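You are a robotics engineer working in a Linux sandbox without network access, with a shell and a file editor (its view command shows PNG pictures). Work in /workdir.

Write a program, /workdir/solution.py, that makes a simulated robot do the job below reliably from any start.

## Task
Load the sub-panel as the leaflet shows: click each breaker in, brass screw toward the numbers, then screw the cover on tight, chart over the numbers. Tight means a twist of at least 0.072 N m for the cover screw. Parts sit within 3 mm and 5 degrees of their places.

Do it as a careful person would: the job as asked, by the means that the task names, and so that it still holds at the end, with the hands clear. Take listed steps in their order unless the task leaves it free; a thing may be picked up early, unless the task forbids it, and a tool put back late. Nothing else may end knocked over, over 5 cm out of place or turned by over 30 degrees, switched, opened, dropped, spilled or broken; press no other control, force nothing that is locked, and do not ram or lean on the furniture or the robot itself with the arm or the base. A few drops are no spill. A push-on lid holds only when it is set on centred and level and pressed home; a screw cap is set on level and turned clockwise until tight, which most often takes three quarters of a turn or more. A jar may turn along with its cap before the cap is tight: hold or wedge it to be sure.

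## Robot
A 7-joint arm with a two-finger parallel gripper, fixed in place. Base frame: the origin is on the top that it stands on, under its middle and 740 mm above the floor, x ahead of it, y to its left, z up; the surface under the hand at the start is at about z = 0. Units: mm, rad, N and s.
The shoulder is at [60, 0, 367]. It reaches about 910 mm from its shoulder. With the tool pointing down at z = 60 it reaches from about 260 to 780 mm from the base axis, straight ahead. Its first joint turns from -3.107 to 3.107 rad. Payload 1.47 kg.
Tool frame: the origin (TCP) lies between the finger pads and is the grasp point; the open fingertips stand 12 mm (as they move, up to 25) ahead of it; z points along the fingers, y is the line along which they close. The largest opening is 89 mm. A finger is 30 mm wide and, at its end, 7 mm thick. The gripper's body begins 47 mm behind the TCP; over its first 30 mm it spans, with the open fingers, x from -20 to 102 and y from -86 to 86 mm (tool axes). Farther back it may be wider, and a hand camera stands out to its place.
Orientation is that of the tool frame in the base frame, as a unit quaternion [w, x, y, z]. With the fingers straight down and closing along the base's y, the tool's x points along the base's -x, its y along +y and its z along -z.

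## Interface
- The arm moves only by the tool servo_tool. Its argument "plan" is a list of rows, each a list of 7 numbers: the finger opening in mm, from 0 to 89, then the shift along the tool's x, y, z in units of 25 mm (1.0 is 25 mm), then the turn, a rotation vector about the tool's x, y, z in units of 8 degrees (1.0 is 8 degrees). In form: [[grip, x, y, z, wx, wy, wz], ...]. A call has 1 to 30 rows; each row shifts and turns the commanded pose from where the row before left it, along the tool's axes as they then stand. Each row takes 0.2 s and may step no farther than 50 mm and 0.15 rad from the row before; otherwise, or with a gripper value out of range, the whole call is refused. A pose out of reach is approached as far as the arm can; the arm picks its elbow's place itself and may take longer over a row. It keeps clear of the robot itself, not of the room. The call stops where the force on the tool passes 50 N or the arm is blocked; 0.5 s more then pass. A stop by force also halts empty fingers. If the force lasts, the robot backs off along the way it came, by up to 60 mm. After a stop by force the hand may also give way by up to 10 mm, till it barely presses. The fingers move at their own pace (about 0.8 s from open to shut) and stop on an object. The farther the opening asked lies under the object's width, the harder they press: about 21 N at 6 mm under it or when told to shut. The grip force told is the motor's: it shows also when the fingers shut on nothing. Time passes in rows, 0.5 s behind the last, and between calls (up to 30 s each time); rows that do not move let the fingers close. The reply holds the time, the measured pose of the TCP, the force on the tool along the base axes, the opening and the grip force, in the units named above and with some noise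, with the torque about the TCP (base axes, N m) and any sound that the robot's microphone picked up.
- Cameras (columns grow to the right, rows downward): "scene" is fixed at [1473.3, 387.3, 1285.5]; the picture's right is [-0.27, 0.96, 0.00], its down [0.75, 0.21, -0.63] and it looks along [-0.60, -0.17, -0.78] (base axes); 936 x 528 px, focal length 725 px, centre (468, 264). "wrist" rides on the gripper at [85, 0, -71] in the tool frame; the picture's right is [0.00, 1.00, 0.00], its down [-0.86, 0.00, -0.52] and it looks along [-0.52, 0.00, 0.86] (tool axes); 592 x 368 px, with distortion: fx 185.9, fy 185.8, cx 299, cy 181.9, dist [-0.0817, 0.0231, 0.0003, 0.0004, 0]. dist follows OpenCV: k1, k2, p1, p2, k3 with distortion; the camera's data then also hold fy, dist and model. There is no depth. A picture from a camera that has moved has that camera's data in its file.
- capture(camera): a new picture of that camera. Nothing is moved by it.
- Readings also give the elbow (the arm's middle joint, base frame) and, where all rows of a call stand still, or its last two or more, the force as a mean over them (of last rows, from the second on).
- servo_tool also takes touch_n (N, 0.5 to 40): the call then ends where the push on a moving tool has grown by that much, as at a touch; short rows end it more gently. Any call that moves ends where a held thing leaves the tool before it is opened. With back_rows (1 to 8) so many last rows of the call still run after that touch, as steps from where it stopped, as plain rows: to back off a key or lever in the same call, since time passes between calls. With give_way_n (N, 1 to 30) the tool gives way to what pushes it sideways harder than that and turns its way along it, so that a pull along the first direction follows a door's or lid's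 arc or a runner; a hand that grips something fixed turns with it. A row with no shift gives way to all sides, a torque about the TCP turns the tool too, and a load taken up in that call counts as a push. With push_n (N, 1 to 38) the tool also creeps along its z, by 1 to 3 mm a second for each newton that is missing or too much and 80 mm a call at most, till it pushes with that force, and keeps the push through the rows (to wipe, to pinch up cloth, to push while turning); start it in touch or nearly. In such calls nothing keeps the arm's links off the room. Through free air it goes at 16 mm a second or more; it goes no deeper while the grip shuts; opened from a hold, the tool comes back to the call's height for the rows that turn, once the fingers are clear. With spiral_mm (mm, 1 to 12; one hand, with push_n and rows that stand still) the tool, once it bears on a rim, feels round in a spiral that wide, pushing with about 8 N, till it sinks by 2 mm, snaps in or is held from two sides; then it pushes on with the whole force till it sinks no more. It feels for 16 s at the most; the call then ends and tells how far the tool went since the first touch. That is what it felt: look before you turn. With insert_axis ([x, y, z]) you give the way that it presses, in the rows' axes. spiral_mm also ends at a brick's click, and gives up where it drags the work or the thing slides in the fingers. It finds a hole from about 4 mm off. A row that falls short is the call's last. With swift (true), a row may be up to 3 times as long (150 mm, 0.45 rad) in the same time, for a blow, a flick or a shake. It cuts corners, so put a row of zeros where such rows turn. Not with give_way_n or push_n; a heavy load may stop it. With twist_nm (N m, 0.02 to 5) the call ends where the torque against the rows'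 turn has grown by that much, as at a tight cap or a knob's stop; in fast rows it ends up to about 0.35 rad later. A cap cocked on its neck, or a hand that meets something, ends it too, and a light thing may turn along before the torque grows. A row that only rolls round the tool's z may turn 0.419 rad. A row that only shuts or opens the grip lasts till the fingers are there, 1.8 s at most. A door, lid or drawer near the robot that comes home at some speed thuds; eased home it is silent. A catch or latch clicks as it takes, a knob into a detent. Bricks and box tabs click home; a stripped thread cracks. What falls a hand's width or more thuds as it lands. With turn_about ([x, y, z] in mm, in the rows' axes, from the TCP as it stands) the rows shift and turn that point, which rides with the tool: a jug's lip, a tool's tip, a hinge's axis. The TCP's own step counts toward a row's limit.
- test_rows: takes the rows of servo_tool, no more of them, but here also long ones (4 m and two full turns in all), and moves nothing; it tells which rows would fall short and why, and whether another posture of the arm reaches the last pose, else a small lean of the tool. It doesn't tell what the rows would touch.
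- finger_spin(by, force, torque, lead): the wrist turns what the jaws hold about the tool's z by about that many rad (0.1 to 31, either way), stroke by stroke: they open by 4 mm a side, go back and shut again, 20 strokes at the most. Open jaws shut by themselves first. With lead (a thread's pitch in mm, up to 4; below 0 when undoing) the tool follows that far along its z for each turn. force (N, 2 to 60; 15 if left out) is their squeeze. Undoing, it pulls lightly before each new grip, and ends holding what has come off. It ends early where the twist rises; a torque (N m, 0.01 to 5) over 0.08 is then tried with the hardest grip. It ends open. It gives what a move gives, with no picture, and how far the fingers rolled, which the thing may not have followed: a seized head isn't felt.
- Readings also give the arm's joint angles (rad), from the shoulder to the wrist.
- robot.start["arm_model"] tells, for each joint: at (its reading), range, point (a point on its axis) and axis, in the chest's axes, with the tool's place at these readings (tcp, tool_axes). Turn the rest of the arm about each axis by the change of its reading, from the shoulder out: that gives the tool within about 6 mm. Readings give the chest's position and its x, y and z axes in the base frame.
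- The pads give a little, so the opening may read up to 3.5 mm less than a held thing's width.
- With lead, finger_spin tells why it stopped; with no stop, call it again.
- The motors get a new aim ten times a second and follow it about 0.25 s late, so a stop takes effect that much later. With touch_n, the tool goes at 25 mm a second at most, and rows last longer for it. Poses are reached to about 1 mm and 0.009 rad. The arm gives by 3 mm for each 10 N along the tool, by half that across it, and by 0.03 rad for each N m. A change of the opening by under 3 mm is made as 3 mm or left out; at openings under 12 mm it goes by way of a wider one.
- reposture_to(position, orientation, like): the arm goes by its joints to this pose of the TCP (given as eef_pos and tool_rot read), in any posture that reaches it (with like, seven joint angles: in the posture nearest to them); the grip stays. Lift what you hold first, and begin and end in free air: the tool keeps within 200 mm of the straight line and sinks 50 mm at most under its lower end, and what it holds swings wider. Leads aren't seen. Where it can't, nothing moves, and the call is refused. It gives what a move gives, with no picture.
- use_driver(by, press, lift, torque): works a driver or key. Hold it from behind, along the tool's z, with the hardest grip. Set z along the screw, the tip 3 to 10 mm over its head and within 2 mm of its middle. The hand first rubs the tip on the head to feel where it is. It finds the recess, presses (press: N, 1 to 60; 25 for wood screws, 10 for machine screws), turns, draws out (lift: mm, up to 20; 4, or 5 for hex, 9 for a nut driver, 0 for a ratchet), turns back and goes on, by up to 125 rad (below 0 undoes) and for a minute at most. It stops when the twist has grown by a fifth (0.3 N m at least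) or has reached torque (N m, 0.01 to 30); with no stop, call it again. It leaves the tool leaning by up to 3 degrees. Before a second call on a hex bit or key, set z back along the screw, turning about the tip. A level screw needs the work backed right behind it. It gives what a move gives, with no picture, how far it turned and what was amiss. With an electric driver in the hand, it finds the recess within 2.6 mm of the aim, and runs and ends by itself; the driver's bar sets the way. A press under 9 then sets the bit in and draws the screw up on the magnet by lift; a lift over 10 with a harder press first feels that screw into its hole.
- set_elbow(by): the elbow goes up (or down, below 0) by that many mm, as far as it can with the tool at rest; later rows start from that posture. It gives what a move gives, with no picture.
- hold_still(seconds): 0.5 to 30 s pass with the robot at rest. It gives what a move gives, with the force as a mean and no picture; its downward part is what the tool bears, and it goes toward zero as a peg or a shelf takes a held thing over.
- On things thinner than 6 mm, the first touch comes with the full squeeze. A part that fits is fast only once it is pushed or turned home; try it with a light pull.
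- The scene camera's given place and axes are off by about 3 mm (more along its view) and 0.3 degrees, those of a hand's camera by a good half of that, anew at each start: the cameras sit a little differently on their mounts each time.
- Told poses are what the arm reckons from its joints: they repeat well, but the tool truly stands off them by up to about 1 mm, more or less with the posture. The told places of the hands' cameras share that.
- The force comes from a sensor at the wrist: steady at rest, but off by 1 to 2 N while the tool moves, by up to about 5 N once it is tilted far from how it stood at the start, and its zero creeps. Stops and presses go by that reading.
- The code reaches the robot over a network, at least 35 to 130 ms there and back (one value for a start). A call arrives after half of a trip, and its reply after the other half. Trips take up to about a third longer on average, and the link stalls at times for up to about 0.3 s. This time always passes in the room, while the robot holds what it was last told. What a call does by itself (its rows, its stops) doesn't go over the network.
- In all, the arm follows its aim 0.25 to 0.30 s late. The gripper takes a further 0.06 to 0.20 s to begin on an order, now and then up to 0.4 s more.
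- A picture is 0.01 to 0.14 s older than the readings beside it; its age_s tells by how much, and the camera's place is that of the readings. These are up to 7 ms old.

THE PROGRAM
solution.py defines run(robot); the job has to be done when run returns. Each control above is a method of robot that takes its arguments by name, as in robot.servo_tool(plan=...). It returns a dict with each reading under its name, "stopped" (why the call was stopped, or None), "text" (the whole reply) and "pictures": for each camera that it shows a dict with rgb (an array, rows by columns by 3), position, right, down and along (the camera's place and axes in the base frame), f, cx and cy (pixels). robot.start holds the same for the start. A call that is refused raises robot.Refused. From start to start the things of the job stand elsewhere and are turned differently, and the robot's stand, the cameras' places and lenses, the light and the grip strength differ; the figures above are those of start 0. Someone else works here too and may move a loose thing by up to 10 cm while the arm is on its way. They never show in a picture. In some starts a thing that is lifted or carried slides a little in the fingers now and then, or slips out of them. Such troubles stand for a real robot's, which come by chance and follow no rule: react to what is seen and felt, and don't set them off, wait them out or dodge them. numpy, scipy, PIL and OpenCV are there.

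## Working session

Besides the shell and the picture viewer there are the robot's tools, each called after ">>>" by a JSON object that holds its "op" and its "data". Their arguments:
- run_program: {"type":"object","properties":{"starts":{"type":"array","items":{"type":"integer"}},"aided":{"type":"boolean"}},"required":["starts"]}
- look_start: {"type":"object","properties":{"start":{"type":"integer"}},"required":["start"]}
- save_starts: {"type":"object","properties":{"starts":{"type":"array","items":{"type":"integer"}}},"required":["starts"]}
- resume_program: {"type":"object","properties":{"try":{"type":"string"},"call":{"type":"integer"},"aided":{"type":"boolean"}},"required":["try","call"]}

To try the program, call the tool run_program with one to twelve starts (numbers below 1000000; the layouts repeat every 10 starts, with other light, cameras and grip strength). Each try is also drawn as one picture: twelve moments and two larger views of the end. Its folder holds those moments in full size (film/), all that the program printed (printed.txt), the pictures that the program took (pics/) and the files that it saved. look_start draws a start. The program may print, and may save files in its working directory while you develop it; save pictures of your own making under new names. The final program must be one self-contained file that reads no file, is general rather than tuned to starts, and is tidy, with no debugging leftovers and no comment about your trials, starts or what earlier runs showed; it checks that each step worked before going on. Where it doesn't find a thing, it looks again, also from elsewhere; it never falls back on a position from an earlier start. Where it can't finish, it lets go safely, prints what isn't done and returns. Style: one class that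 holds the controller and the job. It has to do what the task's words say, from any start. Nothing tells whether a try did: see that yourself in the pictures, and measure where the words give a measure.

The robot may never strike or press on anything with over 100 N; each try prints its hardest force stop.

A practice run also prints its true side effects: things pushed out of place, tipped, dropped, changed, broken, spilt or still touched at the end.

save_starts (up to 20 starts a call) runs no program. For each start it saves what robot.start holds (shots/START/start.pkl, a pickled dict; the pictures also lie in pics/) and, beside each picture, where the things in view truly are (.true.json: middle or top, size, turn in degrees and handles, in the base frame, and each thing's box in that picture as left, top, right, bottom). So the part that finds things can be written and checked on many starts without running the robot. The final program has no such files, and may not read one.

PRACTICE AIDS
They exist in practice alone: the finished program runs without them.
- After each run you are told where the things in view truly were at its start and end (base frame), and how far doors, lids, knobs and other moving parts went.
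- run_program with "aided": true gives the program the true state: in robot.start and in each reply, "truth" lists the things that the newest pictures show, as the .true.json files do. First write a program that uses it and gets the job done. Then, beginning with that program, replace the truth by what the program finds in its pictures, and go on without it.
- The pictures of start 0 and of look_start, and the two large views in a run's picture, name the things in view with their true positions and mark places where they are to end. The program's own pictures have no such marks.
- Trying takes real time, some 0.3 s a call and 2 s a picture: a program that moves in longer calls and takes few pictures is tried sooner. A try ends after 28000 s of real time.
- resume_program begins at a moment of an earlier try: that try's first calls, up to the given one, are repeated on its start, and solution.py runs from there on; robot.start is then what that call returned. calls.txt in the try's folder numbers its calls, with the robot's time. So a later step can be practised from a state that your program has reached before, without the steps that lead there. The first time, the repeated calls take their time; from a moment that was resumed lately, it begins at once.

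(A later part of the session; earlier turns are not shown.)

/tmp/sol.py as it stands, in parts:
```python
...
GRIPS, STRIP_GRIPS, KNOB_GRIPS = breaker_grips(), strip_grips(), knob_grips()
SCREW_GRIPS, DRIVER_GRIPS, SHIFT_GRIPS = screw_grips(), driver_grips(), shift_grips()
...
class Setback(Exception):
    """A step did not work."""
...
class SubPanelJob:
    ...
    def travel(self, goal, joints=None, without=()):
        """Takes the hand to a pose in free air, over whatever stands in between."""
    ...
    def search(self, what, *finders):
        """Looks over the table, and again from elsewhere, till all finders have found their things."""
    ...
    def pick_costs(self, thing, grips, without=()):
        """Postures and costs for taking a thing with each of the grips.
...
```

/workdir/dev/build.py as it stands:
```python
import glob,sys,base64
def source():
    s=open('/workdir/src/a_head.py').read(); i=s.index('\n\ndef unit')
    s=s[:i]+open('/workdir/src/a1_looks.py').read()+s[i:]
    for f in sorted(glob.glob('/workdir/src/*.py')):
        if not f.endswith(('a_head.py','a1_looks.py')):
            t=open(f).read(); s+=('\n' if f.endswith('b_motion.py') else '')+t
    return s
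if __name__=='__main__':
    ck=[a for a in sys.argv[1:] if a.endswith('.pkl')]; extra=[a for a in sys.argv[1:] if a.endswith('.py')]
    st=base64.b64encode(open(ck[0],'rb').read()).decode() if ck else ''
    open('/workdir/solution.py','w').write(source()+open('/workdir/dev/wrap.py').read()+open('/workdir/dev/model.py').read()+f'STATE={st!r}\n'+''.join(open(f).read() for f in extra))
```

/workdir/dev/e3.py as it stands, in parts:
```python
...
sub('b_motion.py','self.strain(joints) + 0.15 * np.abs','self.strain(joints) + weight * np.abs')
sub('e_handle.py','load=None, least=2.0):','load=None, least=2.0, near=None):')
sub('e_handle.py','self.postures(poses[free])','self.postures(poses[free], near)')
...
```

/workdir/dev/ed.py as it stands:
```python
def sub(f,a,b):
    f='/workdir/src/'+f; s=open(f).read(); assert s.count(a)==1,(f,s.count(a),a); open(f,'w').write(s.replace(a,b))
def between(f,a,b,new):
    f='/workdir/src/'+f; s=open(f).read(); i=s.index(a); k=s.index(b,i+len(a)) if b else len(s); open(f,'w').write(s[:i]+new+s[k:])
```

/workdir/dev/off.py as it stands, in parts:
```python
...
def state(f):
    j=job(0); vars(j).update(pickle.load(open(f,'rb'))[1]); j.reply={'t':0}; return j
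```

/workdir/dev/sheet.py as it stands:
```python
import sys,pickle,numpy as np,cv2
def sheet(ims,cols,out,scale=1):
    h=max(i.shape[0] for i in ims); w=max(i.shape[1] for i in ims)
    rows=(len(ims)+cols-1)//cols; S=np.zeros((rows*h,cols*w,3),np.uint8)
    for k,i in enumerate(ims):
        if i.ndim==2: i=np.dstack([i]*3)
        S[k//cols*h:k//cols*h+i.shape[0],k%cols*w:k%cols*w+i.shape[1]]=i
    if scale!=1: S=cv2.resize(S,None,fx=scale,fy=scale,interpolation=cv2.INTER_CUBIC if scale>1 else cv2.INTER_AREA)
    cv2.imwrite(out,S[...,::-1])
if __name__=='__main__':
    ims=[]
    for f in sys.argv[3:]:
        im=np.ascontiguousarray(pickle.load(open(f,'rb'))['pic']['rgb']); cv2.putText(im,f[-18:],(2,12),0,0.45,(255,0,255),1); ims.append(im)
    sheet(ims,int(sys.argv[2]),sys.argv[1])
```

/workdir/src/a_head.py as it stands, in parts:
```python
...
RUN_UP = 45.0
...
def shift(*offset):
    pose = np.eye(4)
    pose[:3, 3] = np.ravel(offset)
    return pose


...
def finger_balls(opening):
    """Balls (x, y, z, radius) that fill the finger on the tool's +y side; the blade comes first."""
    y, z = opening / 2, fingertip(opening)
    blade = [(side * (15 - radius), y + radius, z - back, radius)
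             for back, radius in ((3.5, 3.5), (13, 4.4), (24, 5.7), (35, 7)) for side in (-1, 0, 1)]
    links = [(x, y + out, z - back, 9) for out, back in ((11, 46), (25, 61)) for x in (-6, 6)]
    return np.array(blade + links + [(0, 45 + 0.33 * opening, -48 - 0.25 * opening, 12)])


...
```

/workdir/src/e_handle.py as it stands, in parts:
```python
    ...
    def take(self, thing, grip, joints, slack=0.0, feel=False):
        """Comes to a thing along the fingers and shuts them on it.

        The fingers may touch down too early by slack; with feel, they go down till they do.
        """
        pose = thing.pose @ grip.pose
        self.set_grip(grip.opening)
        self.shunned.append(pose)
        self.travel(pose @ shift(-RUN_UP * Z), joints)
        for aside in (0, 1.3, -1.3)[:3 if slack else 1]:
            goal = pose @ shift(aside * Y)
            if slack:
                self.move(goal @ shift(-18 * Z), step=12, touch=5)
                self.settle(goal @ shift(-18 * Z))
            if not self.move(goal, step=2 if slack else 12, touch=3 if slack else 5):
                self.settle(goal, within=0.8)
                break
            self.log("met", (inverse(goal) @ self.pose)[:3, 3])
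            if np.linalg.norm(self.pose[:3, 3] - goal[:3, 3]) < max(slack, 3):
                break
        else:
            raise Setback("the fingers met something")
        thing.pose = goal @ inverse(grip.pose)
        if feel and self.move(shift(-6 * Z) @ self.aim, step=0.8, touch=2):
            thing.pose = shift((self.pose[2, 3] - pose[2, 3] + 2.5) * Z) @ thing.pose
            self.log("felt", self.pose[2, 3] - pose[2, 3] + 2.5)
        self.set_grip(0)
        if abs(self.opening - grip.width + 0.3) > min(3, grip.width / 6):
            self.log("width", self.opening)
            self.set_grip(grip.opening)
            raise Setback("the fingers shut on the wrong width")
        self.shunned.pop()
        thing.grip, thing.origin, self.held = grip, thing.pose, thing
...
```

```bash
cd /workdir/dev; cat > t43.py <<'EOF'
import glob,re,numpy as np
rows=[]
for d in sorted(glob.glob('/workdir/runs/05[3489]_*')+glob.glob('/workdir/runs/061_*')):
    T=[l for l in open(d+'/trace.txt') if 'ft_force' in l]
    F=lambda l: np.array(eval(re.search(r'ft_force=(\[[^]]*\])',l).group(1)))
    O=lambda l: float(re.search(r'opening=([\d.]+)',l).group(1))
    for i,l in enumerate(T):
        if "{'plan': (1, [0.0, 0.0, 0.0], 0.0)}" in l and O(T[i-1])>15:
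            ks=[k for k in range(max(i-8,1),i) if "'touch_n': 5" in T[k] and ('45.0]' in T[k] or '27.0]' in T[k] or '44.' in T[k][:70])]
            if not ks: continue
            free=F(T[ks[0]-1])
            rows.append((np.linalg.norm(F(T[i-1])-free),np.linalg.norm(F(l)-free),O(T[i-1]),O(l),d[-12:],l.split()[0],'LIMIT' if 'its limit' in l else ''))
a=np.array([r[:2] for r in rows]); print(len(a),np.percentile(a,[50,90,99,100],axis=0))
for r in sorted(rows,reverse=True)[:14]: print(np.round(r[:4],1),*r[4:])
print()
for r in sorted(rows,key=lambda r:-r[1])[:14]: print(np.round(r[:4],1),*r[4:])
EOF
python3 t43.py
```

```text
1635 [[ 0.41231056  0.48989795]
 [ 1.18574691  1.68521426]
 [ 2.90732171  3.958858  ]
 [ 8.16516993 15.95524992]]
[ 8.2  8.2 56.8 42. ] 061_start199 610 LIMIT
[ 7.2  3.8 55.4 41.9] 054_start129 564 
[ 5.1  7.2 56.4 42. ] 061_start179 623 
[ 5.   5.2 21.5 21.5] 059_start144 602 
[ 4.9  4.9 85.6 85.6] 053_start119 627 
[ 4.7  3.9 21.6 21.6] 054_start124 604 
[ 4.1  2.5 21.6 21.6] 053_start119 676 
[ 3.7  3.7 21.6 21.6] 058_start137 509 
[ 3.6  3.3 21.6 21.6] 059_start143 619 
[ 3.6  2.  56.4 42. ] 061_start159 575 
[ 3.5  3.5 21.6 21.6] 053_start112 568 
[ 3.1  3.6 21.6 21.6] 059_start142 551 
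[ 3.1  3.  21.4 21.4] 053_start114 724 
[ 3.   2.8 21.6 21.6] 059_start148 596 

[ 1.2 16.  88.7 85.9] 061_start189 673 
[ 1.1  8.8 31.2  3.9] 054_start127 725 
[ 8.2  8.2 56.8 42. ] 061_start199 610 LIMIT
[ 0.7  7.5 31.7  3.8] 059_start147 713 
[ 5.1  7.2 56.4 42. ] 061_start179 623 
[ 0.6  6.3 86.5  0. ] 059_start141 341 
[ 1.   5.6 88.3 85.6] 059_start148 538 
[ 5.   5.2 21.5 21.5] 059_start144 602 
[ 1.9  4.9 88.8 85.7] 061_start179 766 
[ 4.9  4.9 85.6 85.6] 053_start119 627 
[ 0.5  4.4 88.7 85.5] 053_start111 624 
[ 0.6  4.2 88.8 85.5] 054_start120 565 
[ 0.2  4.1 86.4 75.1] 054_start124 403 
[ 0.2  4.1 89.  85.8] 059_start147 535 
```

```bash
cd /workdir/dev; cat ../src/g_cover.py; cat > t44.py <<'EOF'
from off import *
import sol
from multiprocessing import Pool
old=sol.finger_balls
def new(opening):
    b=old(opening); b[14:16,1]+=5; return b
def one(d):
    out=[d[-12:]]
    cks=sorted(glob.glob(d+'/ck_*.pkl'),key=lambda f:int(f.split('_')[-1][:-4]))
    for f in (old,new):
        sol.finger_balls=f
        j=state(cks[1]); j.tries=0; j.shunned=[]
        r=[]
        for b in j.breakers:
            c=j.pick_costs(b,GRIPS)[1]; steep=np.array([g.pose[2,2]>-0.49 for g in GRIPS])
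            r.append(f"{(c+4*steep).min():.1f}/{np.isfinite(c).sum()}")
        j=state(cks[-3]); j.tries=0; j.shunned=[]; j.held=None; j.driver.pose=j.driver_places[0]
        c=j.pick_costs(j.driver,DRIVER_GRIPS)[1]
        out.append(' '.join(r)+f' drv {c.min():.1f}/{np.isfinite(c).sum()}')
    return '\n   '.join(out)
if __name__=='__main__':
    print(old(56))
    with Pool(6) as P:
        for r in P.imap(one,sorted(glob.glob('/workdir/runs/059_*'))): print(r)
EOF
./py t44.py
```

```text
    # ------------------------------------------------------------------------------------- cover

    def cover_errors(self, reach=KNOB * X):
        """How far two opposite points of the cover, its knobs unless told, are from their places on the panel."""
        points = np.array([reach, -reach])
        return carry(inverse(self.panel.pose) @ self.cover.pose, points) - points - (RIM + 2) * Z

    def see_cover(self, search=True):
        """Looks closely at the cover, and at the panel where the cover lies on it."""
        middle = self.cover.pose[:3, 3]
        near = middle - unit((middle - BASE) * [1, 1, 0]) * max(np.linalg.norm(middle - BASE) - 700, 0) / 2
        views = [self.look(near, distance, bearing(middle - BASE) + side * DEG, [self.cover])
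                 for distance, side in ((280, 50), (200, -50))]
        before = self.cover.pose
        agreement = max(self.fit_cover(views, reach=reach) for reach in (14, 5))
        self.log("cover", agreement, (inverse(before) @ self.cover.pose)[:3, 3], self.cover.pose[:3, 3], self.cover.pose[2, :2] / DEG)
        if agreement < 0.5:
            self.cover.pose = before
            if not (search and self.find_cover(views)):
                raise Setback("the cover is not where it was")
            self.see_cover(search=False)
        elif np.abs(self.cover_errors()).max() < 40:
            self.fit_panel(views, (3, 3, 0, 0, 0, 0.02), reach=3)
            self.log("errors", self.cover_errors().ravel())

    def laid_pose(self, grip):
        """Where the cover is let go: on the rim and the breakers, with room for the inner finger."""
        side = np.sign(grip.pose[1, 3])
        rise = FLOOR - RIM + BREAKER[1 if side > 0 else 2][5]
        return (self.panel.pose @ shift(0, 105 * side, RIM) @ turn(-X * side * np.arctan(rise / 113))
                @ shift(0, -91 * side, 2))

    def lift_costs(self, pose, grips, least=3.0):
        """Postures and costs for lifting the cover from a pose and laying it on, grip by grip."""
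        tools = np.array([pose @ grip.pose for grip in grips])
        joints, costs = self.grip_costs(tools, 89, [self.cover], least=least)
        for k in np.flatnonzero(np.isfinite(costs)):
            costs[k] += grips[k].cost + self.postures(self.laid_pose(grips[k]) @ grips[k].pose, joints[k])[1][0]
        return joints, costs + self.jitter(len(grips))

    def slide_costs(self, goal, joints, costs):
        """The costs of the knob grips, with that of sliding the cover to a pose added."""
        some = np.flatnonzero(np.isfinite(costs))
        extra = np.zeros(len(costs))
        if len(some):
            ends = np.array([goal @ KNOB_GRIPS[k].pose for k in some])
            after, reached = self.solve(ends, joints[some])
            reached &= self.hand_room(ends, 42, [self.cover]) > 4
            extra[some] = np.where(reached, self.strain(after), np.inf)
        return costs + extra

    def nearer_pose(self):
        """The nearest level pose that the cover can be slid to and then lifted from."""
        start = flat(self.cover.pose[:3, 3], bearing(self.cover.pose[:3, 0]))
        moves = np.array(list(product(range(-210, 211, 15), range(-210, 211, 15), np.arange(-6, 7) * 8 * DEG)))
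        poses = np.array([shift(x, y, 0) @ start @ turn(Z * angle) for x, y, angle in moves])
        holds = np.array([grip.pose for grip in STRIP_GRIPS])
        far = np.linalg.norm(carry(poses, carry(holds, WRIST)) - SHOULDER, axis=2) > REACH - 14
        efforts = (np.hypot(moves[:, 0], moves[:, 1]) / 40 + 3 * np.abs(moves[:, 2]) + self.jitter(len(moves)))
        far |= (np.hypot(moves[:, 0], moves[:, 1]) < 25)[:, None]
        costs = np.where(far, np.inf, efforts[:, None] + [2 * grip.cost for grip in STRIP_GRIPS])
        rim = box_balls(COVER, 10)[:, :3]
        rim = rim[(np.abs(rim[:, :2]) > [160, 100]).any(axis=1)]
        picks = self.pick_costs(self.cover, KNOB_GRIPS)
        if not np.isfinite(picks[1].min()):
            raise Setback("no knob of the cover is within reach")
        least = min(self.distance(carry(start, rim), [self.cover]).min() - 1, 16)
        for k in np.argsort(costs.min(axis=1))[:np.isfinite(costs.min(axis=1)).sum()]:
            way = np.array([shift(x, y, 0) @ start @ turn(Z * angle)
                            for x, y, angle in np.linspace(0, moves[k], 7)])
            if self.distance(carry(way, rim), [self.cover]).min() > least:
                grips = [STRIP_GRIPS[i] for i in np.flatnonzero(costs[k] < costs[k].min() + 1.1)]
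                if (np.isfinite(self.lift_costs(poses[k], grips, 14)[1]).any()
                        and np.isfinite(self.slide_costs(poses[k], *picks)).any()):
                    self.log("nearer", moves[k])
                    return poses[k]
        raise Setback("the cover cannot be brought within reach")

    def slide_cover(self, goal, end=0, force=20):
        """Slides the cover by a knob, by that at one end if so told, to a pose in its plane."""
        joints, costs = self.pick_costs(self.cover, KNOB_GRIPS)
        costs = self.slide_costs(goal, joints, costs)
        costs += [20 * (grip.pose[0, 3] * end < 0) + abs(end * grip.pose[1, 1]) for grip in KNOB_GRIPS]
        if not np.isfinite(costs.min()):
            raise Setback("no knob of the cover is within reach")
        grip = KNOB_GRIPS[costs.argmin()]
        knob = np.sign(grip.pose[0, 3]) * KNOB * X
        start, finish = carry(self.cover.pose, knob), carry(goal, knob)
        motion = (flat([*finish[:2], start[2] + 2 * (not end)], bearing(goal[:3, 0]))
                  @ inverse(flat(start, bearing(self.cover.pose[:3, 0]))))
        self.take(self.cover, grip, joints[costs.argmin()])
        try:
            self.log("slide", knob, grip.pose[:3, 2], finish - start, self.opening)
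            if not self.move(motion @ self.pose, step=1.5 if end else 8, swing=0.04, touch=force):
                self.settle(self.aim)
            self.log("slid", self.reply["stopped"], self.reply["ft_force"], self.reply["torque"])
        finally:
            self.release()

    def lay_cover(self, grip, joints):
        """Lifts the cover and lays it on the panel, nearly in place; tells whether the grip was free."""
        self.log("lift", grip.pose[:3, 3], grip.pose[:3, 2])
        try:
            self.take(self.cover, grip, joints, slack=7)
        except Setback:
            self.recover()
            return False
        # The plate sways, and droops if it slides in the fingers: the farther from them, the more.
        droop = 4 + 0.085 * np.linalg.norm(self.load[:, :3], axis=1)
        self.load += np.outer(droop, [*-self.cover.in_hand[:3, 2], 1])
        self.log("gripped", (inverse(grip.pose) @ inverse(self.cover.in_hand))[:3, 3], self.opening)
        self.move(shift(25 * Z) @ self.aim, step=8)
        tool = self.laid_pose(grip) @ inverse(self.cover.in_hand)
        self.travel(shift(50 * Z) @ tool)
        self.settle(shift(50 * Z) @ tool)
        self.move(shift(-4 * Z) @ tool, step=2, touch=6)
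        self.log("laid", (self.pose - tool)[:3, 3], self.reply["stopped"])
        self.release()
        return True

    def cover_panel(self):
        """Brings the cover within reach, lays it on and slides it till it lies flat and true."""
        spots, blocked = np.array([grip.pose[:2, 3] for grip in STRIP_GRIPS]), np.zeros(len(STRIP_GRIPS))
        for count in range(20):
            self.see_cover()
            knobs, holes = self.cover_errors(), self.cover_errors(LUG * Y)
            level = np.abs([knobs[:, 2], holes[:, 2]]).max() < 3.5
            if level and np.linalg.norm(holes[:, :2], axis=1).max() < 1.1 + count / 20:
                return
            if np.abs(knobs).max() < 40:
                hanging = not level and np.abs(knobs[:, :2]).max() < 1.5
                aside = self.random.uniform(-1, 1, 2) * hanging
                end = (1, -1)[np.argmax(np.abs(knobs[:, 1]) + knobs[:, 2] / 10)]
                self.slide_cover(self.panel.pose @ shift(*aside, RIM + 2), end, 4 if level or hanging else 9)
                continue
            joints, costs = self.lift_costs(self.cover.pose, STRIP_GRIPS)
            best = np.argmin(costs + blocked)
            if not np.isfinite(costs[best] + blocked[best]):
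                self.slide_cover(self.nearer_pose())
                blocked[:] = 0
            elif not self.lay_cover(STRIP_GRIPS[best], joints[best]):
                blocked[np.abs(spots - spots[best]).max(axis=1) < 12.5] = np.inf
        raise Setback("the cover does not lie true")
[[-11.5   31.5   18.47   3.5 ]
 [  0.    31.5   18.47   3.5 ]
 [ 11.5   31.5   18.47   3.5 ]
 [-10.6   32.4    8.97   4.4 ]
 [  0.    32.4    8.97   4.4 ]
 [ 10.6   32.4    8.97   4.4 ]
 [ -9.3   33.7   -2.03   5.7 ]
 [  0.    33.7   -2.03   5.7 ]
 [  9.3   33.7   -2.03   5.7 ]
 [ -8.    35.   -13.03   7.  ]
 [  0.    35.   -13.03   7.  ]
 [  8.    35.   -13.03   7.  ]
 [ -6.    39.   -24.03   9.  ]
 [  6.    39.   -24.03   9.  ]
 [ -6.    53.   -39.03   9.  ]
 [  6.    53.   -39.03   9.  ]
 [  0.    63.48 -62.    12.  ]]
059_start140
   4.5/19 1.4/26 5.7/18 2.0/28 1.6/21 5.8/14 2.3/14 3.2/21 0.7/33 1.3/17 drv 2.4/2
   4.5/19 1.4/26 5.7/18 2.0/28 1.6/19 5.8/14 2.3/14 3.2/19 0.7/33 1.3/17 drv 2.4/2
059_start141
   1.7/17 1.7/27 1.3/14 2.3/18 1.5/20 1.6/24 1.3/29 1.3/25 1.5/14 2.4/12 drv inf/0
   1.7/17 1.7/27 1.3/14 2.3/18 1.5/16 1.6/24 1.3/29 1.3/23 1.5/14 2.4/12 drv inf/0
059_start142
   2.0/23 2.0/29 5.5/14 1.4/28 2.3/21 1.3/19 6.1/7 1.0/26 1.8/23 1.0/19 drv 1.5/6
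   2.0/23 2.0/29 5.5/14 1.4/28 2.3/20 1.3/19 6.1/7 1.0/26 1.8/23 1.0/19 drv 1.5/6
059_start143
   1.5/22 5.6/22 2.6/21 1.1/32 2.1/25 1.8/27 1.6/21 1.9/28 3.0/14 1.0/28 drv inf/0
   1.5/22 5.6/22 2.6/21 1.1/32 2.1/23 1.8/27 1.6/21 1.9/28 3.0/14 1.0/28 drv inf/0
059_start144
   1.3/31 2.3/17 1.6/16 6.1/9 5.9/16 2.2/12 3.3/17 1.5/21 2.1/12 0.7/24 drv 1.9/5
   1.3/31 2.3/17 1.6/16 6.1/9 5.9/16 2.2/12 4.2/17 1.5/21 2.1/12 0.7/24 drv 1.9/5
059_start145
   1.6/21 1.7/21 1.3/31 1.4/25 2.1/22 1.9/25 1.8/24 5.8/10 1.9/16 2.0/18 drv inf/0
   1.6/21 1.7/21 1.3/31 1.4/25 2.1/22 1.9/25 1.8/24 5.8/10 1.9/16 2.3/18 drv inf/0
059_start146
   1.4/12 1.4/28 2.1/19 1.2/26 1.5/21 1.4/28 1.7/28 7.1/3 1.7/17 0.9/29 drv 1.3/6
   1.4/12 1.4/28 2.1/19 1.2/26 1.5/21 1.4/28 1.7/28 7.1/3 1.7/15 0.9/29 drv 1.3/6
059_start147
   2.2/17 1.4/22 1.7/15 1.3/29 4.5/17 6.3/4 0.8/25 0.8/32 1.3/29 drv inf/0
   2.2/17 1.4/22 1.7/14 1.3/29 4.5/16 6.3/4 0.8/25 0.8/32 1.3/29 drv inf/0
059_start148
   1.6/29 1.5/31 1.5/26 1.5/26 1.5/27 2.2/15 1.7/18 6.3/4 0.9/20 6.1/2 drv 1.5/6
   1.6/29 1.5/31 1.5/26 1.5/26 1.5/27 2.4/15 1.7/18 6.3/4 0.9/20 6.1/2 drv 1.5/6
059_start149
   1.4/26 1.4/28 1.1/32 2.5/21 6.3/10 1.7/27 2.6/19 1.8/13 8.1/2 6.6/6 drv 2.0/6
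   1.4/26 1.4/28 1.1/32 2.5/21 6.3/10 1.7/25 2.7/17 1.8/13 8.1/2 6.6/6 drv 2.0/6
```

```bash
cd /workdir/dev; cat > /tmp/e4.py <<'EOF'
import sys; sys.path.insert(0,'/workdir/dev')
from ed import *
sub('a_head.py','((11, 46), (25, 61))','((11, 46), (29, 61))')
sub('e_handle.py','''        self.travel(pose @ shift(-RUN_UP * Z), joints)
''','''        self.travel(pose @ shift(-RUN_UP * Z), joints)
        free = np.array(self.reply["ft_force"])
''')
sub('e_handle.py','''            raise Setback("the fingers met something")
''','''            raise Setback("the fingers met something")
        if not slack and np.linalg.norm(self.reply["ft_force"] - free) > 5.5:
            raise Setback("the hand bears on something")
''')
EOF
python3 /tmp/e4.py; python3 build.py
```

```text
(no output)
```

>>> {"op": "run_program", "data": {"starts": [160,161,162,163,164,165,166,167,168,219,229,239], "aided": true}}

```text
start 160: the program ran to its end; ended at 2009 s after 1130 calls; force stops 0; side effects: none; picture: runs/062_start160/film.png
truly, at the start (base frame, mm): grey sub-panel middle [605.0, 89.0, 33.0], turned 45.0 degrees; sub-panel cover middle [741.0, 437.0, 29.0], turned 119.0 degrees; twenty amp breaker middle [294.0, -316.0, 12.0], turned -46.0 degrees; ground fault breaker middle [362.0, -12.0, 12.0], turned 56.0 degrees; ground fault breaker middle [339.0, 141.0, 12.0], turned 40.0 degrees; fifteen amp breaker middle [460.0, 206.0, 12.0], turned 157.0 degrees; twenty amp breaker middle [530.0, -163.0, 12.0], turned 58.0 degrees; fifteen amp breaker middle [357.0, -209.0, 12.0], turned -41.0 degrees; ground fault breaker middle [185.0, -74.0, 37.0], turned -30.0 degrees; fifteen amp breaker middle [268.0, 62.0, 12.0], turned 53.0 degrees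; twenty amp breaker middle [463.0, -264.0, 12.0], turned 166.0 degrees; fifteen amp breaker middle [343.0, -111.0, 37.0], turned 43.0 degrees; cover screw middle [436.0, -345.0, 4.0], turned -75.0 degrees; cover screw middle [408.0, 82.0, 4.0], turned 0.0 degrees; cross screwdriver middle [727.0, -30.0, 15.0], turned 51.0 degrees; leaflet middle [277.0, 314.0, 133.0], turned 43.0 degrees
truly, at the end (base frame, mm): grey sub-panel middle [605.0, 89.0, 33.0], turned 45.0 degrees; sub-panel cover middle [604.0, 89.0, 79.0], turned 45.0 degrees; twenty amp breaker middle [668.0, 151.0, 53.0], turned 45.0 degrees; ground fault breaker middle [560.0, 44.0, 53.0], turned 45.0 degrees; ground fault breaker middle [632.0, 116.0, 53.0], turned 45.0 degrees; fifteen amp breaker middle [614.0, 98.0, 53.0], turned 45.0 degrees; twenty amp breaker middle [596.0, 80.0, 53.0], turned 45.0 degrees; fifteen amp breaker middle [650.0, 133.0, 53.0], turned 45.0 degrees; ground fault breaker middle [542.0, 26.0, 53.0], turned 45.0 degrees; fifteen amp breaker middle [686.0, 169.0, 53.0], turned 45.0 degrees; twenty amp breaker middle [524.0, 8.0, 53.0], turned 45.0 degrees; fifteen amp breaker middle [578.0, 62.0, 53.0], turned 45.0 degrees; cover screw middle [670.0, 24.0, 63.0], turned -142.0 degrees
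The sub-panel is loaded and its cover is screwed on tight.
filled 10 calls 1129

start 161: the program ran to its end; ended at 2403 s after 1385 calls; force stops 0; side effects: none; picture: runs/062_start161/film.png
truly, at the start (base frame, mm): grey sub-panel middle [576.0, 122.0, 33.0], turned 45.0 degrees; sub-panel cover middle [741.0, 464.0, 29.0], turned 154.0 degrees; twenty amp breaker middle [301.0, -309.0, 12.0], turned 114.0 degrees; ground fault breaker middle [335.0, 136.0, 12.0], turned -14.0 degrees; ground fault breaker middle [459.0, -141.0, 12.0], turned -6.0 degrees; fifteen amp breaker middle [295.0, 29.0, 12.0], turned -134.0 degrees; twenty amp breaker middle [294.0, -142.0, 12.0], turned -121.0 degrees; fifteen amp breaker middle [501.0, -211.0, 12.0], turned -21.0 degrees; ground fault breaker middle [379.0, -45.0, 12.0], turned 98.0 degrees; fifteen amp breaker middle [407.0, 221.0, 12.0], turned -42.0 degrees; twenty amp breaker middle [434.0, -279.0, 12.0], turned 157.0 degrees; fifteen amp breaker middle [207.0, -191.0, 12.0], turned -160.0 degrees; cross screwdriver middle [661.0, -36.0, 15.0], turned 42.0 degrees
truly, at the end (base frame, mm): grey sub-panel middle [576.0, 122.0, 33.0], turned 45.0 degrees; sub-panel cover middle [575.0, 122.0, 79.0], turned 45.0 degrees; twenty amp breaker middle [495.0, 42.0, 53.0], turned 45.0 degrees; ground fault breaker middle [603.0, 149.0, 53.0], turned 45.0 degrees; ground fault breaker middle [531.0, 78.0, 53.0], turned 45.0 degrees; fifteen amp breaker middle [549.0, 96.0, 53.0], turned 45.0 degrees; twenty amp breaker middle [639.0, 185.0, 53.0], turned 45.0 degrees; fifteen amp breaker middle [585.0, 131.0, 53.0], turned 45.0 degrees; ground fault breaker middle [513.0, 60.0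, 53.0], turned 45.0 degrees; fifteen amp breaker middle [657.0, 203.0, 53.0], turned 45.0 degrees; twenty amp breaker middle [567.0, 114.0, 53.0], turned 45.0 degrees; fifteen amp breaker middle [621.0, 167.0, 53.0], turned 45.0 degrees; cover screw middle [641.0, 57.0, 63.0], turned -144.0 degrees
The sub-panel is loaded and its cover is screwed on tight.
filled 10 calls 1385

start 162: the program ran to its end; ended at 2190 s after 1291 calls; force stops 0; side effects: none; picture: runs/062_start162/film.png
truly, at the start (base frame, mm): grey sub-panel middle [534.0, -184.0, 33.0], turned 95.0 degrees; sub-panel cover middle [895.0, -140.0, 26.0], turned -66.0 degrees; twenty amp breaker middle [3.0, -406.0, 12.0], turned 94.0 degrees; ground fault breaker middle [131.0, -453.0, 12.0], turned -86.0 degrees; ground fault breaker middle [331.0, -164.0, 12.0], turned -37.0 degrees; fifteen amp breaker middle [201.0, -141.0, 37.0], turned 0.0 degrees; twenty amp breaker middle [196.0, -43.0, 12.0], turned 3.0 degrees; fifteen amp breaker middle [217.0, -337.0, 12.0], turned 174.0 degrees; ground fault breaker middle [211.0, -234.0, 12.0], turned 177.0 degrees; fifteen amp breaker middle [331.0, -282.0, 12.0], turned 125.0 degrees; twenty amp breaker middle [107.0, -329.0, 37.0], turned 91.0 degrees; fifteen amp breaker middle [295.0, -401.0, 12.0], turned 2.0 degrees; cross screwdriver middle [473.0, -404.0, 15.0], turned 7.0 degrees; leaflet middle [379.0, 129.0, 133.0], turned 0.0 degrees
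truly, at the end (base frame, mm): grey sub-panel middle [534.0, -184.0, 33.0], turned 95.0 degrees; sub-panel cover middle [535.0, -185.0, 79.0], turned 95.0 degrees; twenty amp breaker middle [536.0, -197.0, 53.0], turned 95.0 degrees; ground fault breaker middle [540.0, -248.0, 53.0], turned 95.0 degrees; ground fault breaker middle [531.0, -146.0, 53.0], turned 95.0 degrees; fifteen amp breaker middle [538.0, -222.0, 53.0], turned 95.0 degrees; twenty amp breaker middle [527.0, -96.0, 53.0], turned 95.0 degrees; fifteen amp breaker middle [529.0, -121.0, 53.0], turned 95.0 degrees; ground fault breaker middle [542.0, -273.0, 53.0], turned 95.0 degrees; fifteen amp breaker middle [524.0, -70.0, 53.0], turned 95.0 degrees; twenty amp breaker middle [545.0, -298.0, 53.0], turned 95.0 degrees; fifteen amp breaker middle [533.0, -172.0, 53.0], turned 95.0 degrees; cover screw middle [626.0, -176.0, 63.0], turned 7.0 degrees; cross screwdriver middle [472.0, -405.0, 15.0], turned 7.0 degrees
The sub-panel is loaded and its cover is screwed on tight.
filled 10 calls 1290

start 163: the program ran to its end; ended at 1725 s after 1000 calls; force stops 0; side effects: none; picture: runs/062_start163/film.png
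truly, at the start (base frame, mm): grey sub-panel middle [605.0, 18.0, 33.0], turned 45.0 degrees; sub-panel cover middle [812.0, 270.0, 29.0], turned -58.0 degrees; twenty amp breaker middle [510.0, -275.0, 12.0], turned -71.0 degrees; ground fault breaker middle [326.0, -431.0, 12.0], turned -120.0 degrees; ground fault breaker middle [354.0, -70.0, 12.0], turned -60.0 degrees; fifteen amp breaker middle [216.0, -258.0, 37.0], turned 130.0 degrees; twenty amp breaker middle [440.0, 138.0, 12.0], turned 77.0 degrees; fifteen amp breaker middle [289.0, -316.0, 12.0], turned -51.0 degrees; ground fault breaker middle [444.0, -151.0, 12.0], turned -24.0 degrees; fifteen amp breaker middle [339.0, 62.0, 12.0], turned 105.0 degrees; twenty amp breaker middle [450.0, -382.0, 12.0], turned -84.0 degrees; fifteen amp breaker middle [326.0, -214.0, 12.0], turned -38.0 degrees; cover screw middle [397.0, 5.0, 4.0], turned -72.0 degrees; leaflet middle [319.0, 293.0, 133.0], turned 46.0 degrees
truly, at the end (base frame, mm): grey sub-panel middle [605.0, 18.0, 33.0], turned 45.0 degrees; sub-panel cover middle [605.0, 17.0, 79.0], turned 45.0 degrees; twenty amp breaker middle [524.0, -63.0, 53.0], turned 45.0 degrees; ground fault breaker middle [542.0, -45.0, 53.0], turned 45.0 degrees; ground fault breaker middle [560.0, -27.0, 53.0], turned 45.0 degrees; fifteen amp breaker middle [578.0, -9.0, 53.0], turned 45.0 degrees; twenty amp breaker middle [668.0, 81.0, 53.0], turned 45.0 degrees; fifteen amp breaker middle [650.0, 63.0, 53.0], turned 45.0 degrees; ground fault breaker middle [632.0, 45.0, 53.0], turned 45.0 degrees; fifteen amp breaker middle [614.0, 27.0, 53.0], turned 45.0 degrees; twenty amp breaker middle [596.0, 9.0, 53.0], turned 45.0 degrees; fifteen amp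 breaker middle [686.0, 99.0, 53.0], turned 45.0 degrees; cover screw middle [670.0, -47.0, 63.0], turned -165.0 degrees
The sub-panel is loaded and its cover is screwed on tight.
filled 10 calls 1000

start 164: the program ran to its end; ended at 2002 s after 1131 calls; force stops 0; side effects: none; picture: runs/062_start164/film.png
truly, at the start (base frame, mm): grey sub-panel middle [573.0, 119.0, 33.0], turned 44.0 degrees; sub-panel cover middle [756.0, 476.0, 29.0], turned 44.0 degrees; twenty amp breaker middle [357.0, -172.0, 12.0], turned -21.0 degrees; ground fault breaker middle [260.0, 35.0, 12.0], turned -55.0 degrees; ground fault breaker middle [213.0, -181.0, 12.0], turned 135.0 degrees; fifteen amp breaker middle [545.0, -181.0, 12.0], turned 171.0 degrees; twenty amp breaker middle [465.0, -92.0, 12.0], turned -134.0 degrees; fifteen amp breaker middle [437.0, -143.0, 37.0], turned 43.0 degrees; ground fault breaker middle [472.0, 278.0, 12.0], turned 179.0 degrees; fifteen amp breaker middle [380.0, -20.0, 12.0], turned -93.0 degrees; twenty amp breaker middle [256.0, -293.0, 12.0], turned 67.0 degrees; fifteen amp breaker middle [295.0, -83.0, 12.0], turned -115.0 degrees; cover screw middle [320.0, -161.0, 4.0], turned 163.0 degrees; cover screw middle [323.0, 156.0, 4.0], turned -24.0 degrees; leaflet middle [347.0, 430.0, 133.0], turned 50.0 degrees
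truly, at the end (base frame, mm): grey sub-panel middle [574.0, 119.0, 33.0], turned 44.0 degrees; sub-panel cover middle [574.0, 119.0, 79.0], turned 44.0 degrees; twenty amp breaker middle [638.0, 180.0, 53.0], turned 44.0 degrees; ground fault breaker middle [528.0, 75.0, 53.0], turned 44.0 degrees; ground fault breaker middle [510.0, 58.0, 53.0], turned 44.0 degrees; fifteen amp breaker middle [583.0, 128.0, 53.0], turned 43.0 degrees; twenty amp breaker middle [565.0, 110.0, 53.0], turned 44.0 degrees; fifteen amp breaker middle [546.0, 93.0, 53.0], turned 44.0 degrees; ground fault breaker middle [601.0, 145.0, 53.0], turned 44.0 degrees; fifteen amp breaker middle [657.0, 198.0, 53.0], turned 43.0 degrees; twenty amp breaker middle [491.0, 40.0, 53.0], turned 44.0 degrees; fifteen amp breaker middle [620.0, 163.0, 53.0], turned 44.0 degrees; cover screw middle [637.0, 52.0, 63.0], turned -138.0 degrees
The sub-panel is loaded and its cover is screwed on tight.
filled 10 calls 1129

start 165: the program ran to its end; ended at 1888 s after 1068 calls; force stops 0; side effects: none; picture: runs/062_start165/film.png
truly, at the start (base frame, mm): grey sub-panel middle [605.0, 18.0, 33.0], turned 45.0 degrees; sub-panel cover middle [749.0, 326.0, 29.0], turned -46.0 degrees; twenty amp breaker middle [352.0, -429.0, 12.0], turned -29.0 degrees; ground fault breaker middle [348.0, -80.0, 12.0], turned 35.0 degrees; ground fault breaker middle [523.0, -220.0, 12.0], turned -58.0 degrees; fifteen amp breaker middle [365.0, 57.0, 12.0], turned -159.0 degrees; twenty amp breaker middle [473.0, -348.0, 12.0], turned -48.0 degrees; fifteen amp breaker middle [281.0, -356.0, 12.0], turned 49.0 degrees; ground fault breaker middle [564.0, 250.0, 12.0], turned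 46.0 degrees; fifteen amp breaker middle [489.0, 187.0, 12.0], turned 54.0 degrees; twenty amp breaker middle [429.0, -272.0, 12.0], turned 132.0 degrees; fifteen amp breaker middle [349.0, -241.0, 12.0], turned 121.0 degrees; cover screw middle [413.0, 87.0, 4.0], turned -174.0 degrees; leaflet middle [318.0, 260.0, 133.0], turned 41.0 degrees; cross screwdriver middle [682.0, -121.0, 15.0], turned 38.0 degrees
truly, at the end (base frame, mm): grey sub-panel middle [605.0, 18.0, 33.0], turned 45.0 degrees; sub-panel cover middle [605.0, 18.0, 79.0], turned 45.0 degrees; twenty amp breaker middle [524.0, -63.0, 53.0], turned 45.0 degrees; ground fault breaker middle [542.0, -45.0, 53.0], turned 45.0 degrees; ground fault breaker middle [632.0, 45.0, 53.0], turned 45.0 degrees; fifteen amp breaker middle [686.0, 99.0, 53.0], turned 45.0 degrees; twenty amp breaker middle [596.0, 9.0, 53.0], turned 45.0 degrees; fifteen amp breaker middle [578.0, -9.0, 53.0], turned 45.0 degrees; ground fault breaker middle [560.0, -27.0, 53.0], turned 45.0 degrees; fifteen amp breaker middle [614.0, 27.0, 53.0], turned 45.0 degrees; twenty amp breaker middle [668.0, 81.0, 53.0], turned 45.0 degrees; fifteen amp breaker middle [650.0, 63.0, 53.0], turned 45.0 degrees; cover screw middle [670.0, -47.0, 63.0], turned -164.0 degrees; cross screwdriver middle [682.0, -119.0, 15.0], turned 39.0 degrees
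The sub-panel is loaded and its cover is screwed on tight.
filled 10 calls 1068

start 166: the program ran to its end; ended at 1799 s after 1021 calls; force stops 0; side effects: none; picture: runs/062_start166/film.png
truly, at the start (base frame, mm): grey sub-panel middle [603.0, 31.0, 33.0], turned 43.0 degrees; sub-panel cover middle [792.0, 365.0, 29.0], turned 153.0 degrees; twenty amp breaker middle [512.0, -278.0, 12.0], turned 16.0 degrees; ground fault breaker middle [246.0, -252.0, 12.0], turned 144.0 degrees; ground fault breaker middle [477.0, -163.0, 37.0], turned 119.0 degrees; fifteen amp breaker middle [338.0, 26.0, 12.0], turned 94.0 degrees; twenty amp breaker middle [349.0, -464.0, 12.0], turned 53.0 degrees; fifteen amp breaker middle [417.0, -108.0, 12.0], turned 35.0 degrees; ground fault breaker middle [503.0, 195.0, 12.0], turned -75.0 degrees; fifteen amp breaker middle [217.0, -49.0, 12.0], turned -95.0 degrees; twenty amp breaker middle [444.0, -358.0, 12.0], turned -11.0 degrees; fifteen amp breaker middle [390.0, -231.0, 12.0], turned 121.0 degrees; cover screw middle [325.0, -375.0, 4.0], turned 61.0 degrees; cover screw middle [314.0, -174.0, 4.0], turned 130.0 degrees; cross screwdriver middle [700.0, -116.0, 15.0], turned 59.0 degrees
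truly, at the end (base frame, mm): grey sub-panel middle [603.0, 31.0, 33.0], turned 43.0 degrees; sub-panel cover middle [603.0, 32.0, 79.0], turned 43.0 degrees; twenty amp breaker middle [669.0, 92.0, 53.0], turned 43.0 degrees; ground fault breaker middle [557.0, -12.0, 53.0], turned 43.0 degrees; ground fault breaker middle [538.0, -29.0, 53.0], turned 43.0 degrees; fifteen amp breaker middle [613.0, 40.0, 53.0], turned 43.0 degrees; twenty amp breaker middle [594.0, 23.0, 53.0], turned 43.0 degrees; fifteen amp breaker middle [650.0, 74.0, 53.0], turned 43.0 degrees; ground fault breaker middle [631.0, 57.0, 53.0], turned 43.0 degrees; fifteen amp breaker middle [687.0, 109.0, 53.0], turned 43.0 degrees; twenty amp breaker middle [520.0, -47.0, 53.0], turned 43.0 degrees; fifteen amp breaker middle [576.0, 5.0, 53.0], turned 43.0 degrees; cover screw middle [666.0, -36.0, 63.0], turned -149.0 degrees
The sub-panel is loaded and its cover is screwed on tight.
filled 10 calls 1021

start 167: the program ran to its end; ended at 1889 s after 1089 calls; force stops 0; side effects: none; picture: runs/062_start167/film.png
truly, at the start (base frame, mm): grey sub-panel middle [600.0, 30.0, 33.0], turned 42.0 degrees; sub-panel cover middle [833.0, 232.0, 29.0], turned 131.0 degrees; twenty amp breaker middle [439.0, -351.0, 12.0], turned 99.0 degrees; ground fault breaker middle [294.0, -276.0, 37.0], turned 50.0 degrees; ground fault breaker middle [547.0, -203.0, 37.0], turned 52.0 degrees; fifteen amp breaker middle [442.0, -145.0, 12.0], turned 36.0 degrees; twenty amp breaker middle [279.0, 20.0, 12.0], turned 52.0 degrees; fifteen amp breaker middle [472.0, -249.0, 37.0], turned 43.0 degrees; ground fault breaker middle [531.0, 241.0, 12.0], turned -11.0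 degrees; fifteen amp breaker middle [263.0, -323.0, 12.0], turned 52.0 degrees; twenty amp breaker middle [538.0, -301.0, 12.0], turned 13.0 degrees; fifteen amp breaker middle [346.0, -197.0, 12.0], turned -85.0 degrees; cover screw middle [413.0, 58.0, 4.0], turned -159.0 degrees; cover screw middle [333.0, -363.0, 4.0], turned -164.0 degrees; cross screwdriver middle [673.0, -111.0, 15.0], turned 42.0 degrees
truly, at the end (base frame, mm): grey sub-panel middle [601.0, 30.0, 33.0], turned 42.0 degrees; sub-panel cover middle [600.0, 30.0, 79.0], turned 42.0 degrees; twenty amp breaker middle [516.0, -47.0, 53.0], turned 42.0 degrees; ground fault breaker middle [554.0, -13.0, 53.0], turned 42.0 degrees; ground fault breaker middle [535.0, -30.0, 53.0], turned 42.0 degrees; fifteen amp breaker middle [685.0, 107.0, 53.0], turned 42.0 degrees; twenty amp breaker middle [667.0, 89.0, 53.0], turned 42.0 degrees; fifteen amp breaker middle [573.0, 4.0, 53.0], turned 42.0 degrees; ground fault breaker middle [629.0, 55.0, 53.0], turned 42.0 degrees; fifteen amp breaker middle [610.0, 38.0, 53.0], turned 42.0 degrees; twenty amp breaker middle [591.0, 21.0, 53.0], turned 42.0 degrees; fifteen amp breaker middle [648.0, 72.0, 53.0], turned 42.0 degrees; cover screw middle [663.0, -38.0, 63.0], turned -141.0 degrees; cross screwdriver middle [674.0, -109.0, 15.0], turned 43.0 degrees
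The sub-panel is loaded and its cover is screwed on tight.
filled 10 calls 1088

start 168: the program ran to its end; ended at 2136 s after 1176 calls; force stops 0; side effects: none; picture: runs/062_start168/film.png
truly, at the start (base frame, mm): grey sub-panel middle [614.0, 119.0, 33.0], turned -44.0 degrees; sub-panel cover middle [817.0, 369.0, 28.0], turned -69.0 degrees; twenty amp breaker middle [360.0, -431.0, 12.0], turned 105.0 degrees; ground fault breaker middle [576.0, -258.0, 12.0], turned -72.0 degrees; ground fault breaker middle [343.0, -240.0, 12.0], turned -86.0 degrees; fifteen amp breaker middle [292.0, -51.0, 37.0], turned 24.0 degrees; twenty amp breaker middle [447.0, -358.0, 12.0], turned 43.0 degrees; fifteen amp breaker middle [511.0, -253.0, 12.0], turned 107.0 degrees; ground fault breaker middle [248.0, -330.0, 12.0], turned -123.0 degrees; fifteen amp breaker middle [425.0, -138.0, 12.0], turned 16.0 degrees; twenty amp breaker middle [568.0, -82.0, 12.0], turned -42.0 degrees; fifteen amp breaker middle [474.0, 6.0, 12.0], turned 76.0 degrees; cover screw middle [345.0, 104.0, 4.0], turned -150.0 degrees; cover screw middle [532.0, -163.0, 3.0], turned 178.0 degrees; cross screwdriver middle [700.0, -100.0, 15.0], turned 41.0 degrees
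truly, at the end (base frame, mm): grey sub-panel middle [615.0, 119.0, 33.0], turned -44.0 degrees; sub-panel cover middle [614.0, 119.0, 79.0], turned -44.0 degrees; twenty amp breaker middle [605.0, 127.0, 53.0], turned -44.0 degrees; ground fault breaker middle [642.0, 92.0, 53.0], turned -44.0 degrees; ground fault breaker middle [550.0, 180.0, 53.0], turned -44.0 degrees; fifteen amp breaker middle [587.0, 145.0, 53.0], turned -44.0 degrees; twenty amp breaker middle [532.0, 198.0, 53.0], turned -44.0 degrees; fifteen amp breaker middle [660.0, 75.0, 53.0], turned -44.0 degrees; ground fault breaker middle [569.0, 162.0, 53.0], turned -44.0 degrees; fifteen amp breaker middle [697.0, 39.0, 53.0], turned -44.0 degrees; twenty amp breaker middle [679.0, 57.0, 53.0], turned -44.0 degrees; fifteen amp breaker middle [624.0, 110.0, 53.0], turned -44.0 degrees; cover screw middle [678.0, 185.0, 63.0], turned 103.0 degrees
The sub-panel is loaded and its cover is screwed on tight.
filled 10 calls 1175

start 219: the program ran to its end; ended at 1868 s after 1084 calls; force stops 0; side effects: none; picture: runs/062_start219/film.png
truly, at the start (base frame, mm): grey sub-panel middle [534.0, 88.0, 33.0], turned 45.0 degrees; sub-panel cover middle [795.0, 377.0, 26.0], turned 123.0 degrees; twenty amp breaker middle [278.0, -340.0, 12.0], turned -122.0 degrees; ground fault breaker middle [128.0, -190.0, 12.0], turned -123.0 degrees; ground fault breaker middle [518.0, -191.0, 12.0], turned 81.0 degrees; fifteen amp breaker middle [305.0, -200.0, 12.0], turned -133.0 degrees; twenty amp breaker middle [298.0, -41.0, 12.0], turned -81.0 degrees; fifteen amp breaker middle [339.0, 128.0, 12.0], turned -48.0 degrees; ground fault breaker middle [195.0, 42.0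, 12.0], turned -98.0 degrees; fifteen amp breaker middle [452.0, 252.0, 12.0], turned 133.0 degrees; twenty amp breaker middle [431.0, -264.0, 12.0], turned 112.0 degrees; fifteen amp breaker middle [398.0, -104.0, 12.0], turned 147.0 degrees; cover screw middle [391.0, -201.0, 4.0], turned 32.0 degrees; cover screw middle [220.0, -209.0, 4.0], turned -87.0 degrees; leaflet middle [311.0, 388.0, 133.0], turned 42.0 degrees
truly, at the end (base frame, mm): grey sub-panel middle [534.0, 89.0, 33.0], turned 45.0 degrees; sub-panel cover middle [534.0, 89.0, 79.0], turned 45.0 degrees; twenty amp breaker middle [453.0, 8.0, 53.0], turned 45.0 degrees; ground fault breaker middle [489.0, 44.0, 53.0], turned 45.0 degrees; ground fault breaker middle [471.0, 26.0, 53.0], turned 45.0 degrees; fifteen amp breaker middle [579.0, 133.0, 53.0], turned 45.0 degrees; twenty amp breaker middle [597.0, 151.0, 53.0], turned 45.0 degrees; fifteen amp breaker middle [543.0, 98.0, 53.0], turned 45.0 degrees; ground fault breaker middle [561.0, 115.0, 53.0], turned 45.0 degrees; fifteen amp breaker middle [507.0, 62.0, 53.0], turned 45.0 degrees; twenty amp breaker middle [525.0, 80.0, 53.0], turned 45.0 degrees; fifteen amp breaker middle [615.0, 169.0, 53.0], turned 45.0 degrees
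The sub-panel is loaded and its cover is screwed on tight.
filled 10 calls 1083

start 229: the program ran to its end; ended at 2010 s after 1153 calls; force stops 0; side effects: none; picture: runs/062_start229/film.png
truly, at the start (base frame, mm): grey sub-panel middle [534.0, 88.0, 33.0], turned 45.0 degrees; sub-panel cover middle [795.0, 377.0, 26.0], turned 123.0 degrees; twenty amp breaker middle [278.0, -340.0, 12.0], turned -122.0 degrees; ground fault breaker middle [128.0, -190.0, 12.0], turned -123.0 degrees; ground fault breaker middle [518.0, -191.0, 12.0], turned 81.0 degrees; fifteen amp breaker middle [305.0, -200.0, 12.0], turned -133.0 degrees; twenty amp breaker middle [298.0, -41.0, 12.0], turned -81.0 degrees; fifteen amp breaker middle [339.0, 128.0, 12.0], turned -48.0 degrees; ground fault breaker middle [195.0, 42.0, 12.0], turned -98.0 degrees; fifteen amp breaker middle [452.0, 252.0, 12.0], turned 133.0 degrees; twenty amp breaker middle [431.0, -264.0, 12.0], turned 112.0 degrees; fifteen amp breaker middle [398.0, -104.0, 12.0], turned 147.0 degrees; cover screw middle [391.0, -201.0, 4.0], turned 32.0 degrees; cover screw middle [220.0, -209.0, 4.0], turned -87.0 degrees
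truly, at the end (base frame, mm): grey sub-panel middle [534.0, 89.0, 33.0], turned 45.0 degrees; sub-panel cover middle [533.0, 88.0, 79.0], turned 45.0 degrees; twenty amp breaker middle [453.0, 8.0, 53.0], turned 45.0 degrees; ground fault breaker middle [489.0, 44.0, 53.0], turned 45.0 degrees; ground fault breaker middle [471.0, 26.0, 53.0], turned 45.0 degrees; fifteen amp breaker middle [507.0, 62.0, 53.0], turned 45.0 degrees; twenty amp breaker middle [597.0, 152.0, 53.0], turned 45.0 degrees; fifteen amp breaker middle [543.0, 98.0, 53.0], turned 45.0 degrees; ground fault breaker middle [561.0, 116.0, 53.0], turned 45.0 degrees; fifteen amp breaker middle [579.0, 134.0, 53.0], turned 45.0 degrees; twenty amp breaker middle [525.0, 80.0, 53.0], turned 45.0 degrees; fifteen amp breaker middle [615.0, 169.0, 53.0], turned 45.0 degrees
The sub-panel is loaded and its cover is screwed on tight.
filled 10 calls 1152

start 239: the program ran to its end; ended at 2040 s after 1198 calls; force stops 0; side effects: none; picture: runs/062_start239/film.png
truly, at the start (base frame, mm): grey sub-panel middle [534.0, 88.0, 33.0], turned 45.0 degrees; sub-panel cover middle [795.0, 377.0, 26.0], turned 123.0 degrees; twenty amp breaker middle [278.0, -340.0, 12.0], turned -122.0 degrees; ground fault breaker middle [128.0, -190.0, 12.0], turned -123.0 degrees; ground fault breaker middle [518.0, -191.0, 12.0], turned 81.0 degrees; fifteen amp breaker middle [305.0, -200.0, 12.0], turned -133.0 degrees; twenty amp breaker middle [298.0, -41.0, 12.0], turned -81.0 degrees; fifteen amp breaker middle [339.0, 128.0, 12.0], turned -48.0 degrees; ground fault breaker middle [195.0, 42.0, 12.0], turned -98.0 degrees; fifteen amp breaker middle [452.0, 252.0, 12.0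], turned 133.0 degrees; twenty amp breaker middle [431.0, -264.0, 12.0], turned 112.0 degrees; fifteen amp breaker middle [398.0, -104.0, 12.0], turned 147.0 degrees; cover screw middle [391.0, -201.0, 4.0], turned 32.0 degrees; cross screwdriver middle [659.0, -26.0, 15.0], turned 53.0 degrees
truly, at the end (base frame, mm): grey sub-panel middle [534.0, 88.0, 33.0], turned 45.0 degrees; sub-panel cover middle [534.0, 89.0, 79.0], turned 45.0 degrees; twenty amp breaker middle [453.0, 8.0, 53.0], turned 45.0 degrees; ground fault breaker middle [489.0, 44.0, 53.0], turned 45.0 degrees; ground fault breaker middle [471.0, 26.0, 53.0], turned 45.0 degrees; fifteen amp breaker middle [507.0, 62.0, 53.0], turned 45.0 degrees; twenty amp breaker middle [597.0, 151.0, 53.0], turned 45.0 degrees; fifteen amp breaker middle [543.0, 97.0, 53.0], turned 45.0 degrees; ground fault breaker middle [561.0, 115.0, 53.0], turned 45.0 degrees; fifteen amp breaker middle [579.0, 133.0, 53.0], turned 45.0 degrees; twenty amp breaker middle [525.0, 80.0, 53.0], turned 45.0 degrees; fifteen amp breaker middle [615.0, 169.0, 53.0], turned 45.0 degrees; cover screw middle [599.0, 23.0, 63.0], turned -152.0 degrees
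The sub-panel is loaded and its cover is screwed on tight.
filled 10 calls 1197
```

```bash
cd /workdir/runs; grep SETBACK 062*/log.txt | cut -c1-150; grep -h " spin " 06[12]*/log.txt | sed 's/.* spin [^ ]* [^ ]* //; s/\[.*//' | sort | uniq -c | sort -rn; grep -h " twists " 059*/log.txt 06[12]*/log.txt | sed 's/.*\] \[\([^]]*\)\] \[[^]]*\] [^]]*$/\1/' | awk '{print $NF}' | sort | uniq -c | tr '\n' ' '; grep -l "crack\|thud\|blocked" 059*/trace.txt 06[12]*/trace.txt; cd ../dev; python3 final.py; cp ../solution.py final_v3.py
```

```text
062_start160/log.txt:349 t549 SETBACK a breaker is not where it was
062_start160/log.txt:410 t644 SETBACK the arm was stopped: stopped in row 1: the held thing left the tool; the commanded pose is now the measured one
062_start160/log.txt:589 t913 SETBACK the arm was stopped: the held thing left the tool; the commanded pose is now the measured one
062_start161/log.txt:240 t389 SETBACK the arm was stopped: the held thing left the tool; the commanded pose is now the measured one
062_start161/log.txt:244 t396 SETBACK the arm fell short
062_start161/log.txt:433 t702 SETBACK the arm was stopped: stopped in row 2: the held thing left the tool; the commanded pose is now the measured one
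062_start161/log.txt:512 t823 SETBACK the fingers met something
062_start161/log.txt:911 t1442 SETBACK the arm was stopped: the held thing left the tool; the commanded pose is now the measured one
062_start161/log.txt:1334 t2331 SETBACK the fingers shut on the wrong width
062_start163/log.txt:179 t275 SETBACK a breaker is not where it was
062_start164/log.txt:256 t416 SETBACK a breaker is not where it was
062_start166/log.txt:301 t462 SETBACK the fingers met something
062_start168/log.txt:345 t560 SETBACK the arm was stopped: stopped in row 7: the held thing left the tool; the commanded pose is now the measured one
062_start168/log.txt:777 t1241 SETBACK the fingers shut on the wrong width
062_start219/log.txt:189 t317 SETBACK a breaker is not where it was
062_start239/log.txt:222 t357 SETBACK the arm was stopped: the held thing left the tool; the commanded pose is now the measured one
062_start239/log.txt:503 t781 SETBACK the arm was stopped: the held thing left the tool; the commanded pose is now the measured one
062_start239/log.txt:747 t1149 SETBACK the arm was stopped: stopped in row 3: the held thing left the tool; the commanded pose is now the measured one
     58 None 
     34 the twist at the wrist rose to the torque asked for 
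      1 it turns too hard, or the strokes slip, at about 0.02 N m 
      1 -0.01       1 -0.03       3 0.       1 0.03       1 0.04       2 0.16       7 0.17       3 0.18       5 0.19       5 0.2       8 0.21      12 0.22       4 0.23       5 0.24       3 0.25       2 0.27 unused names []
2039 lines
```

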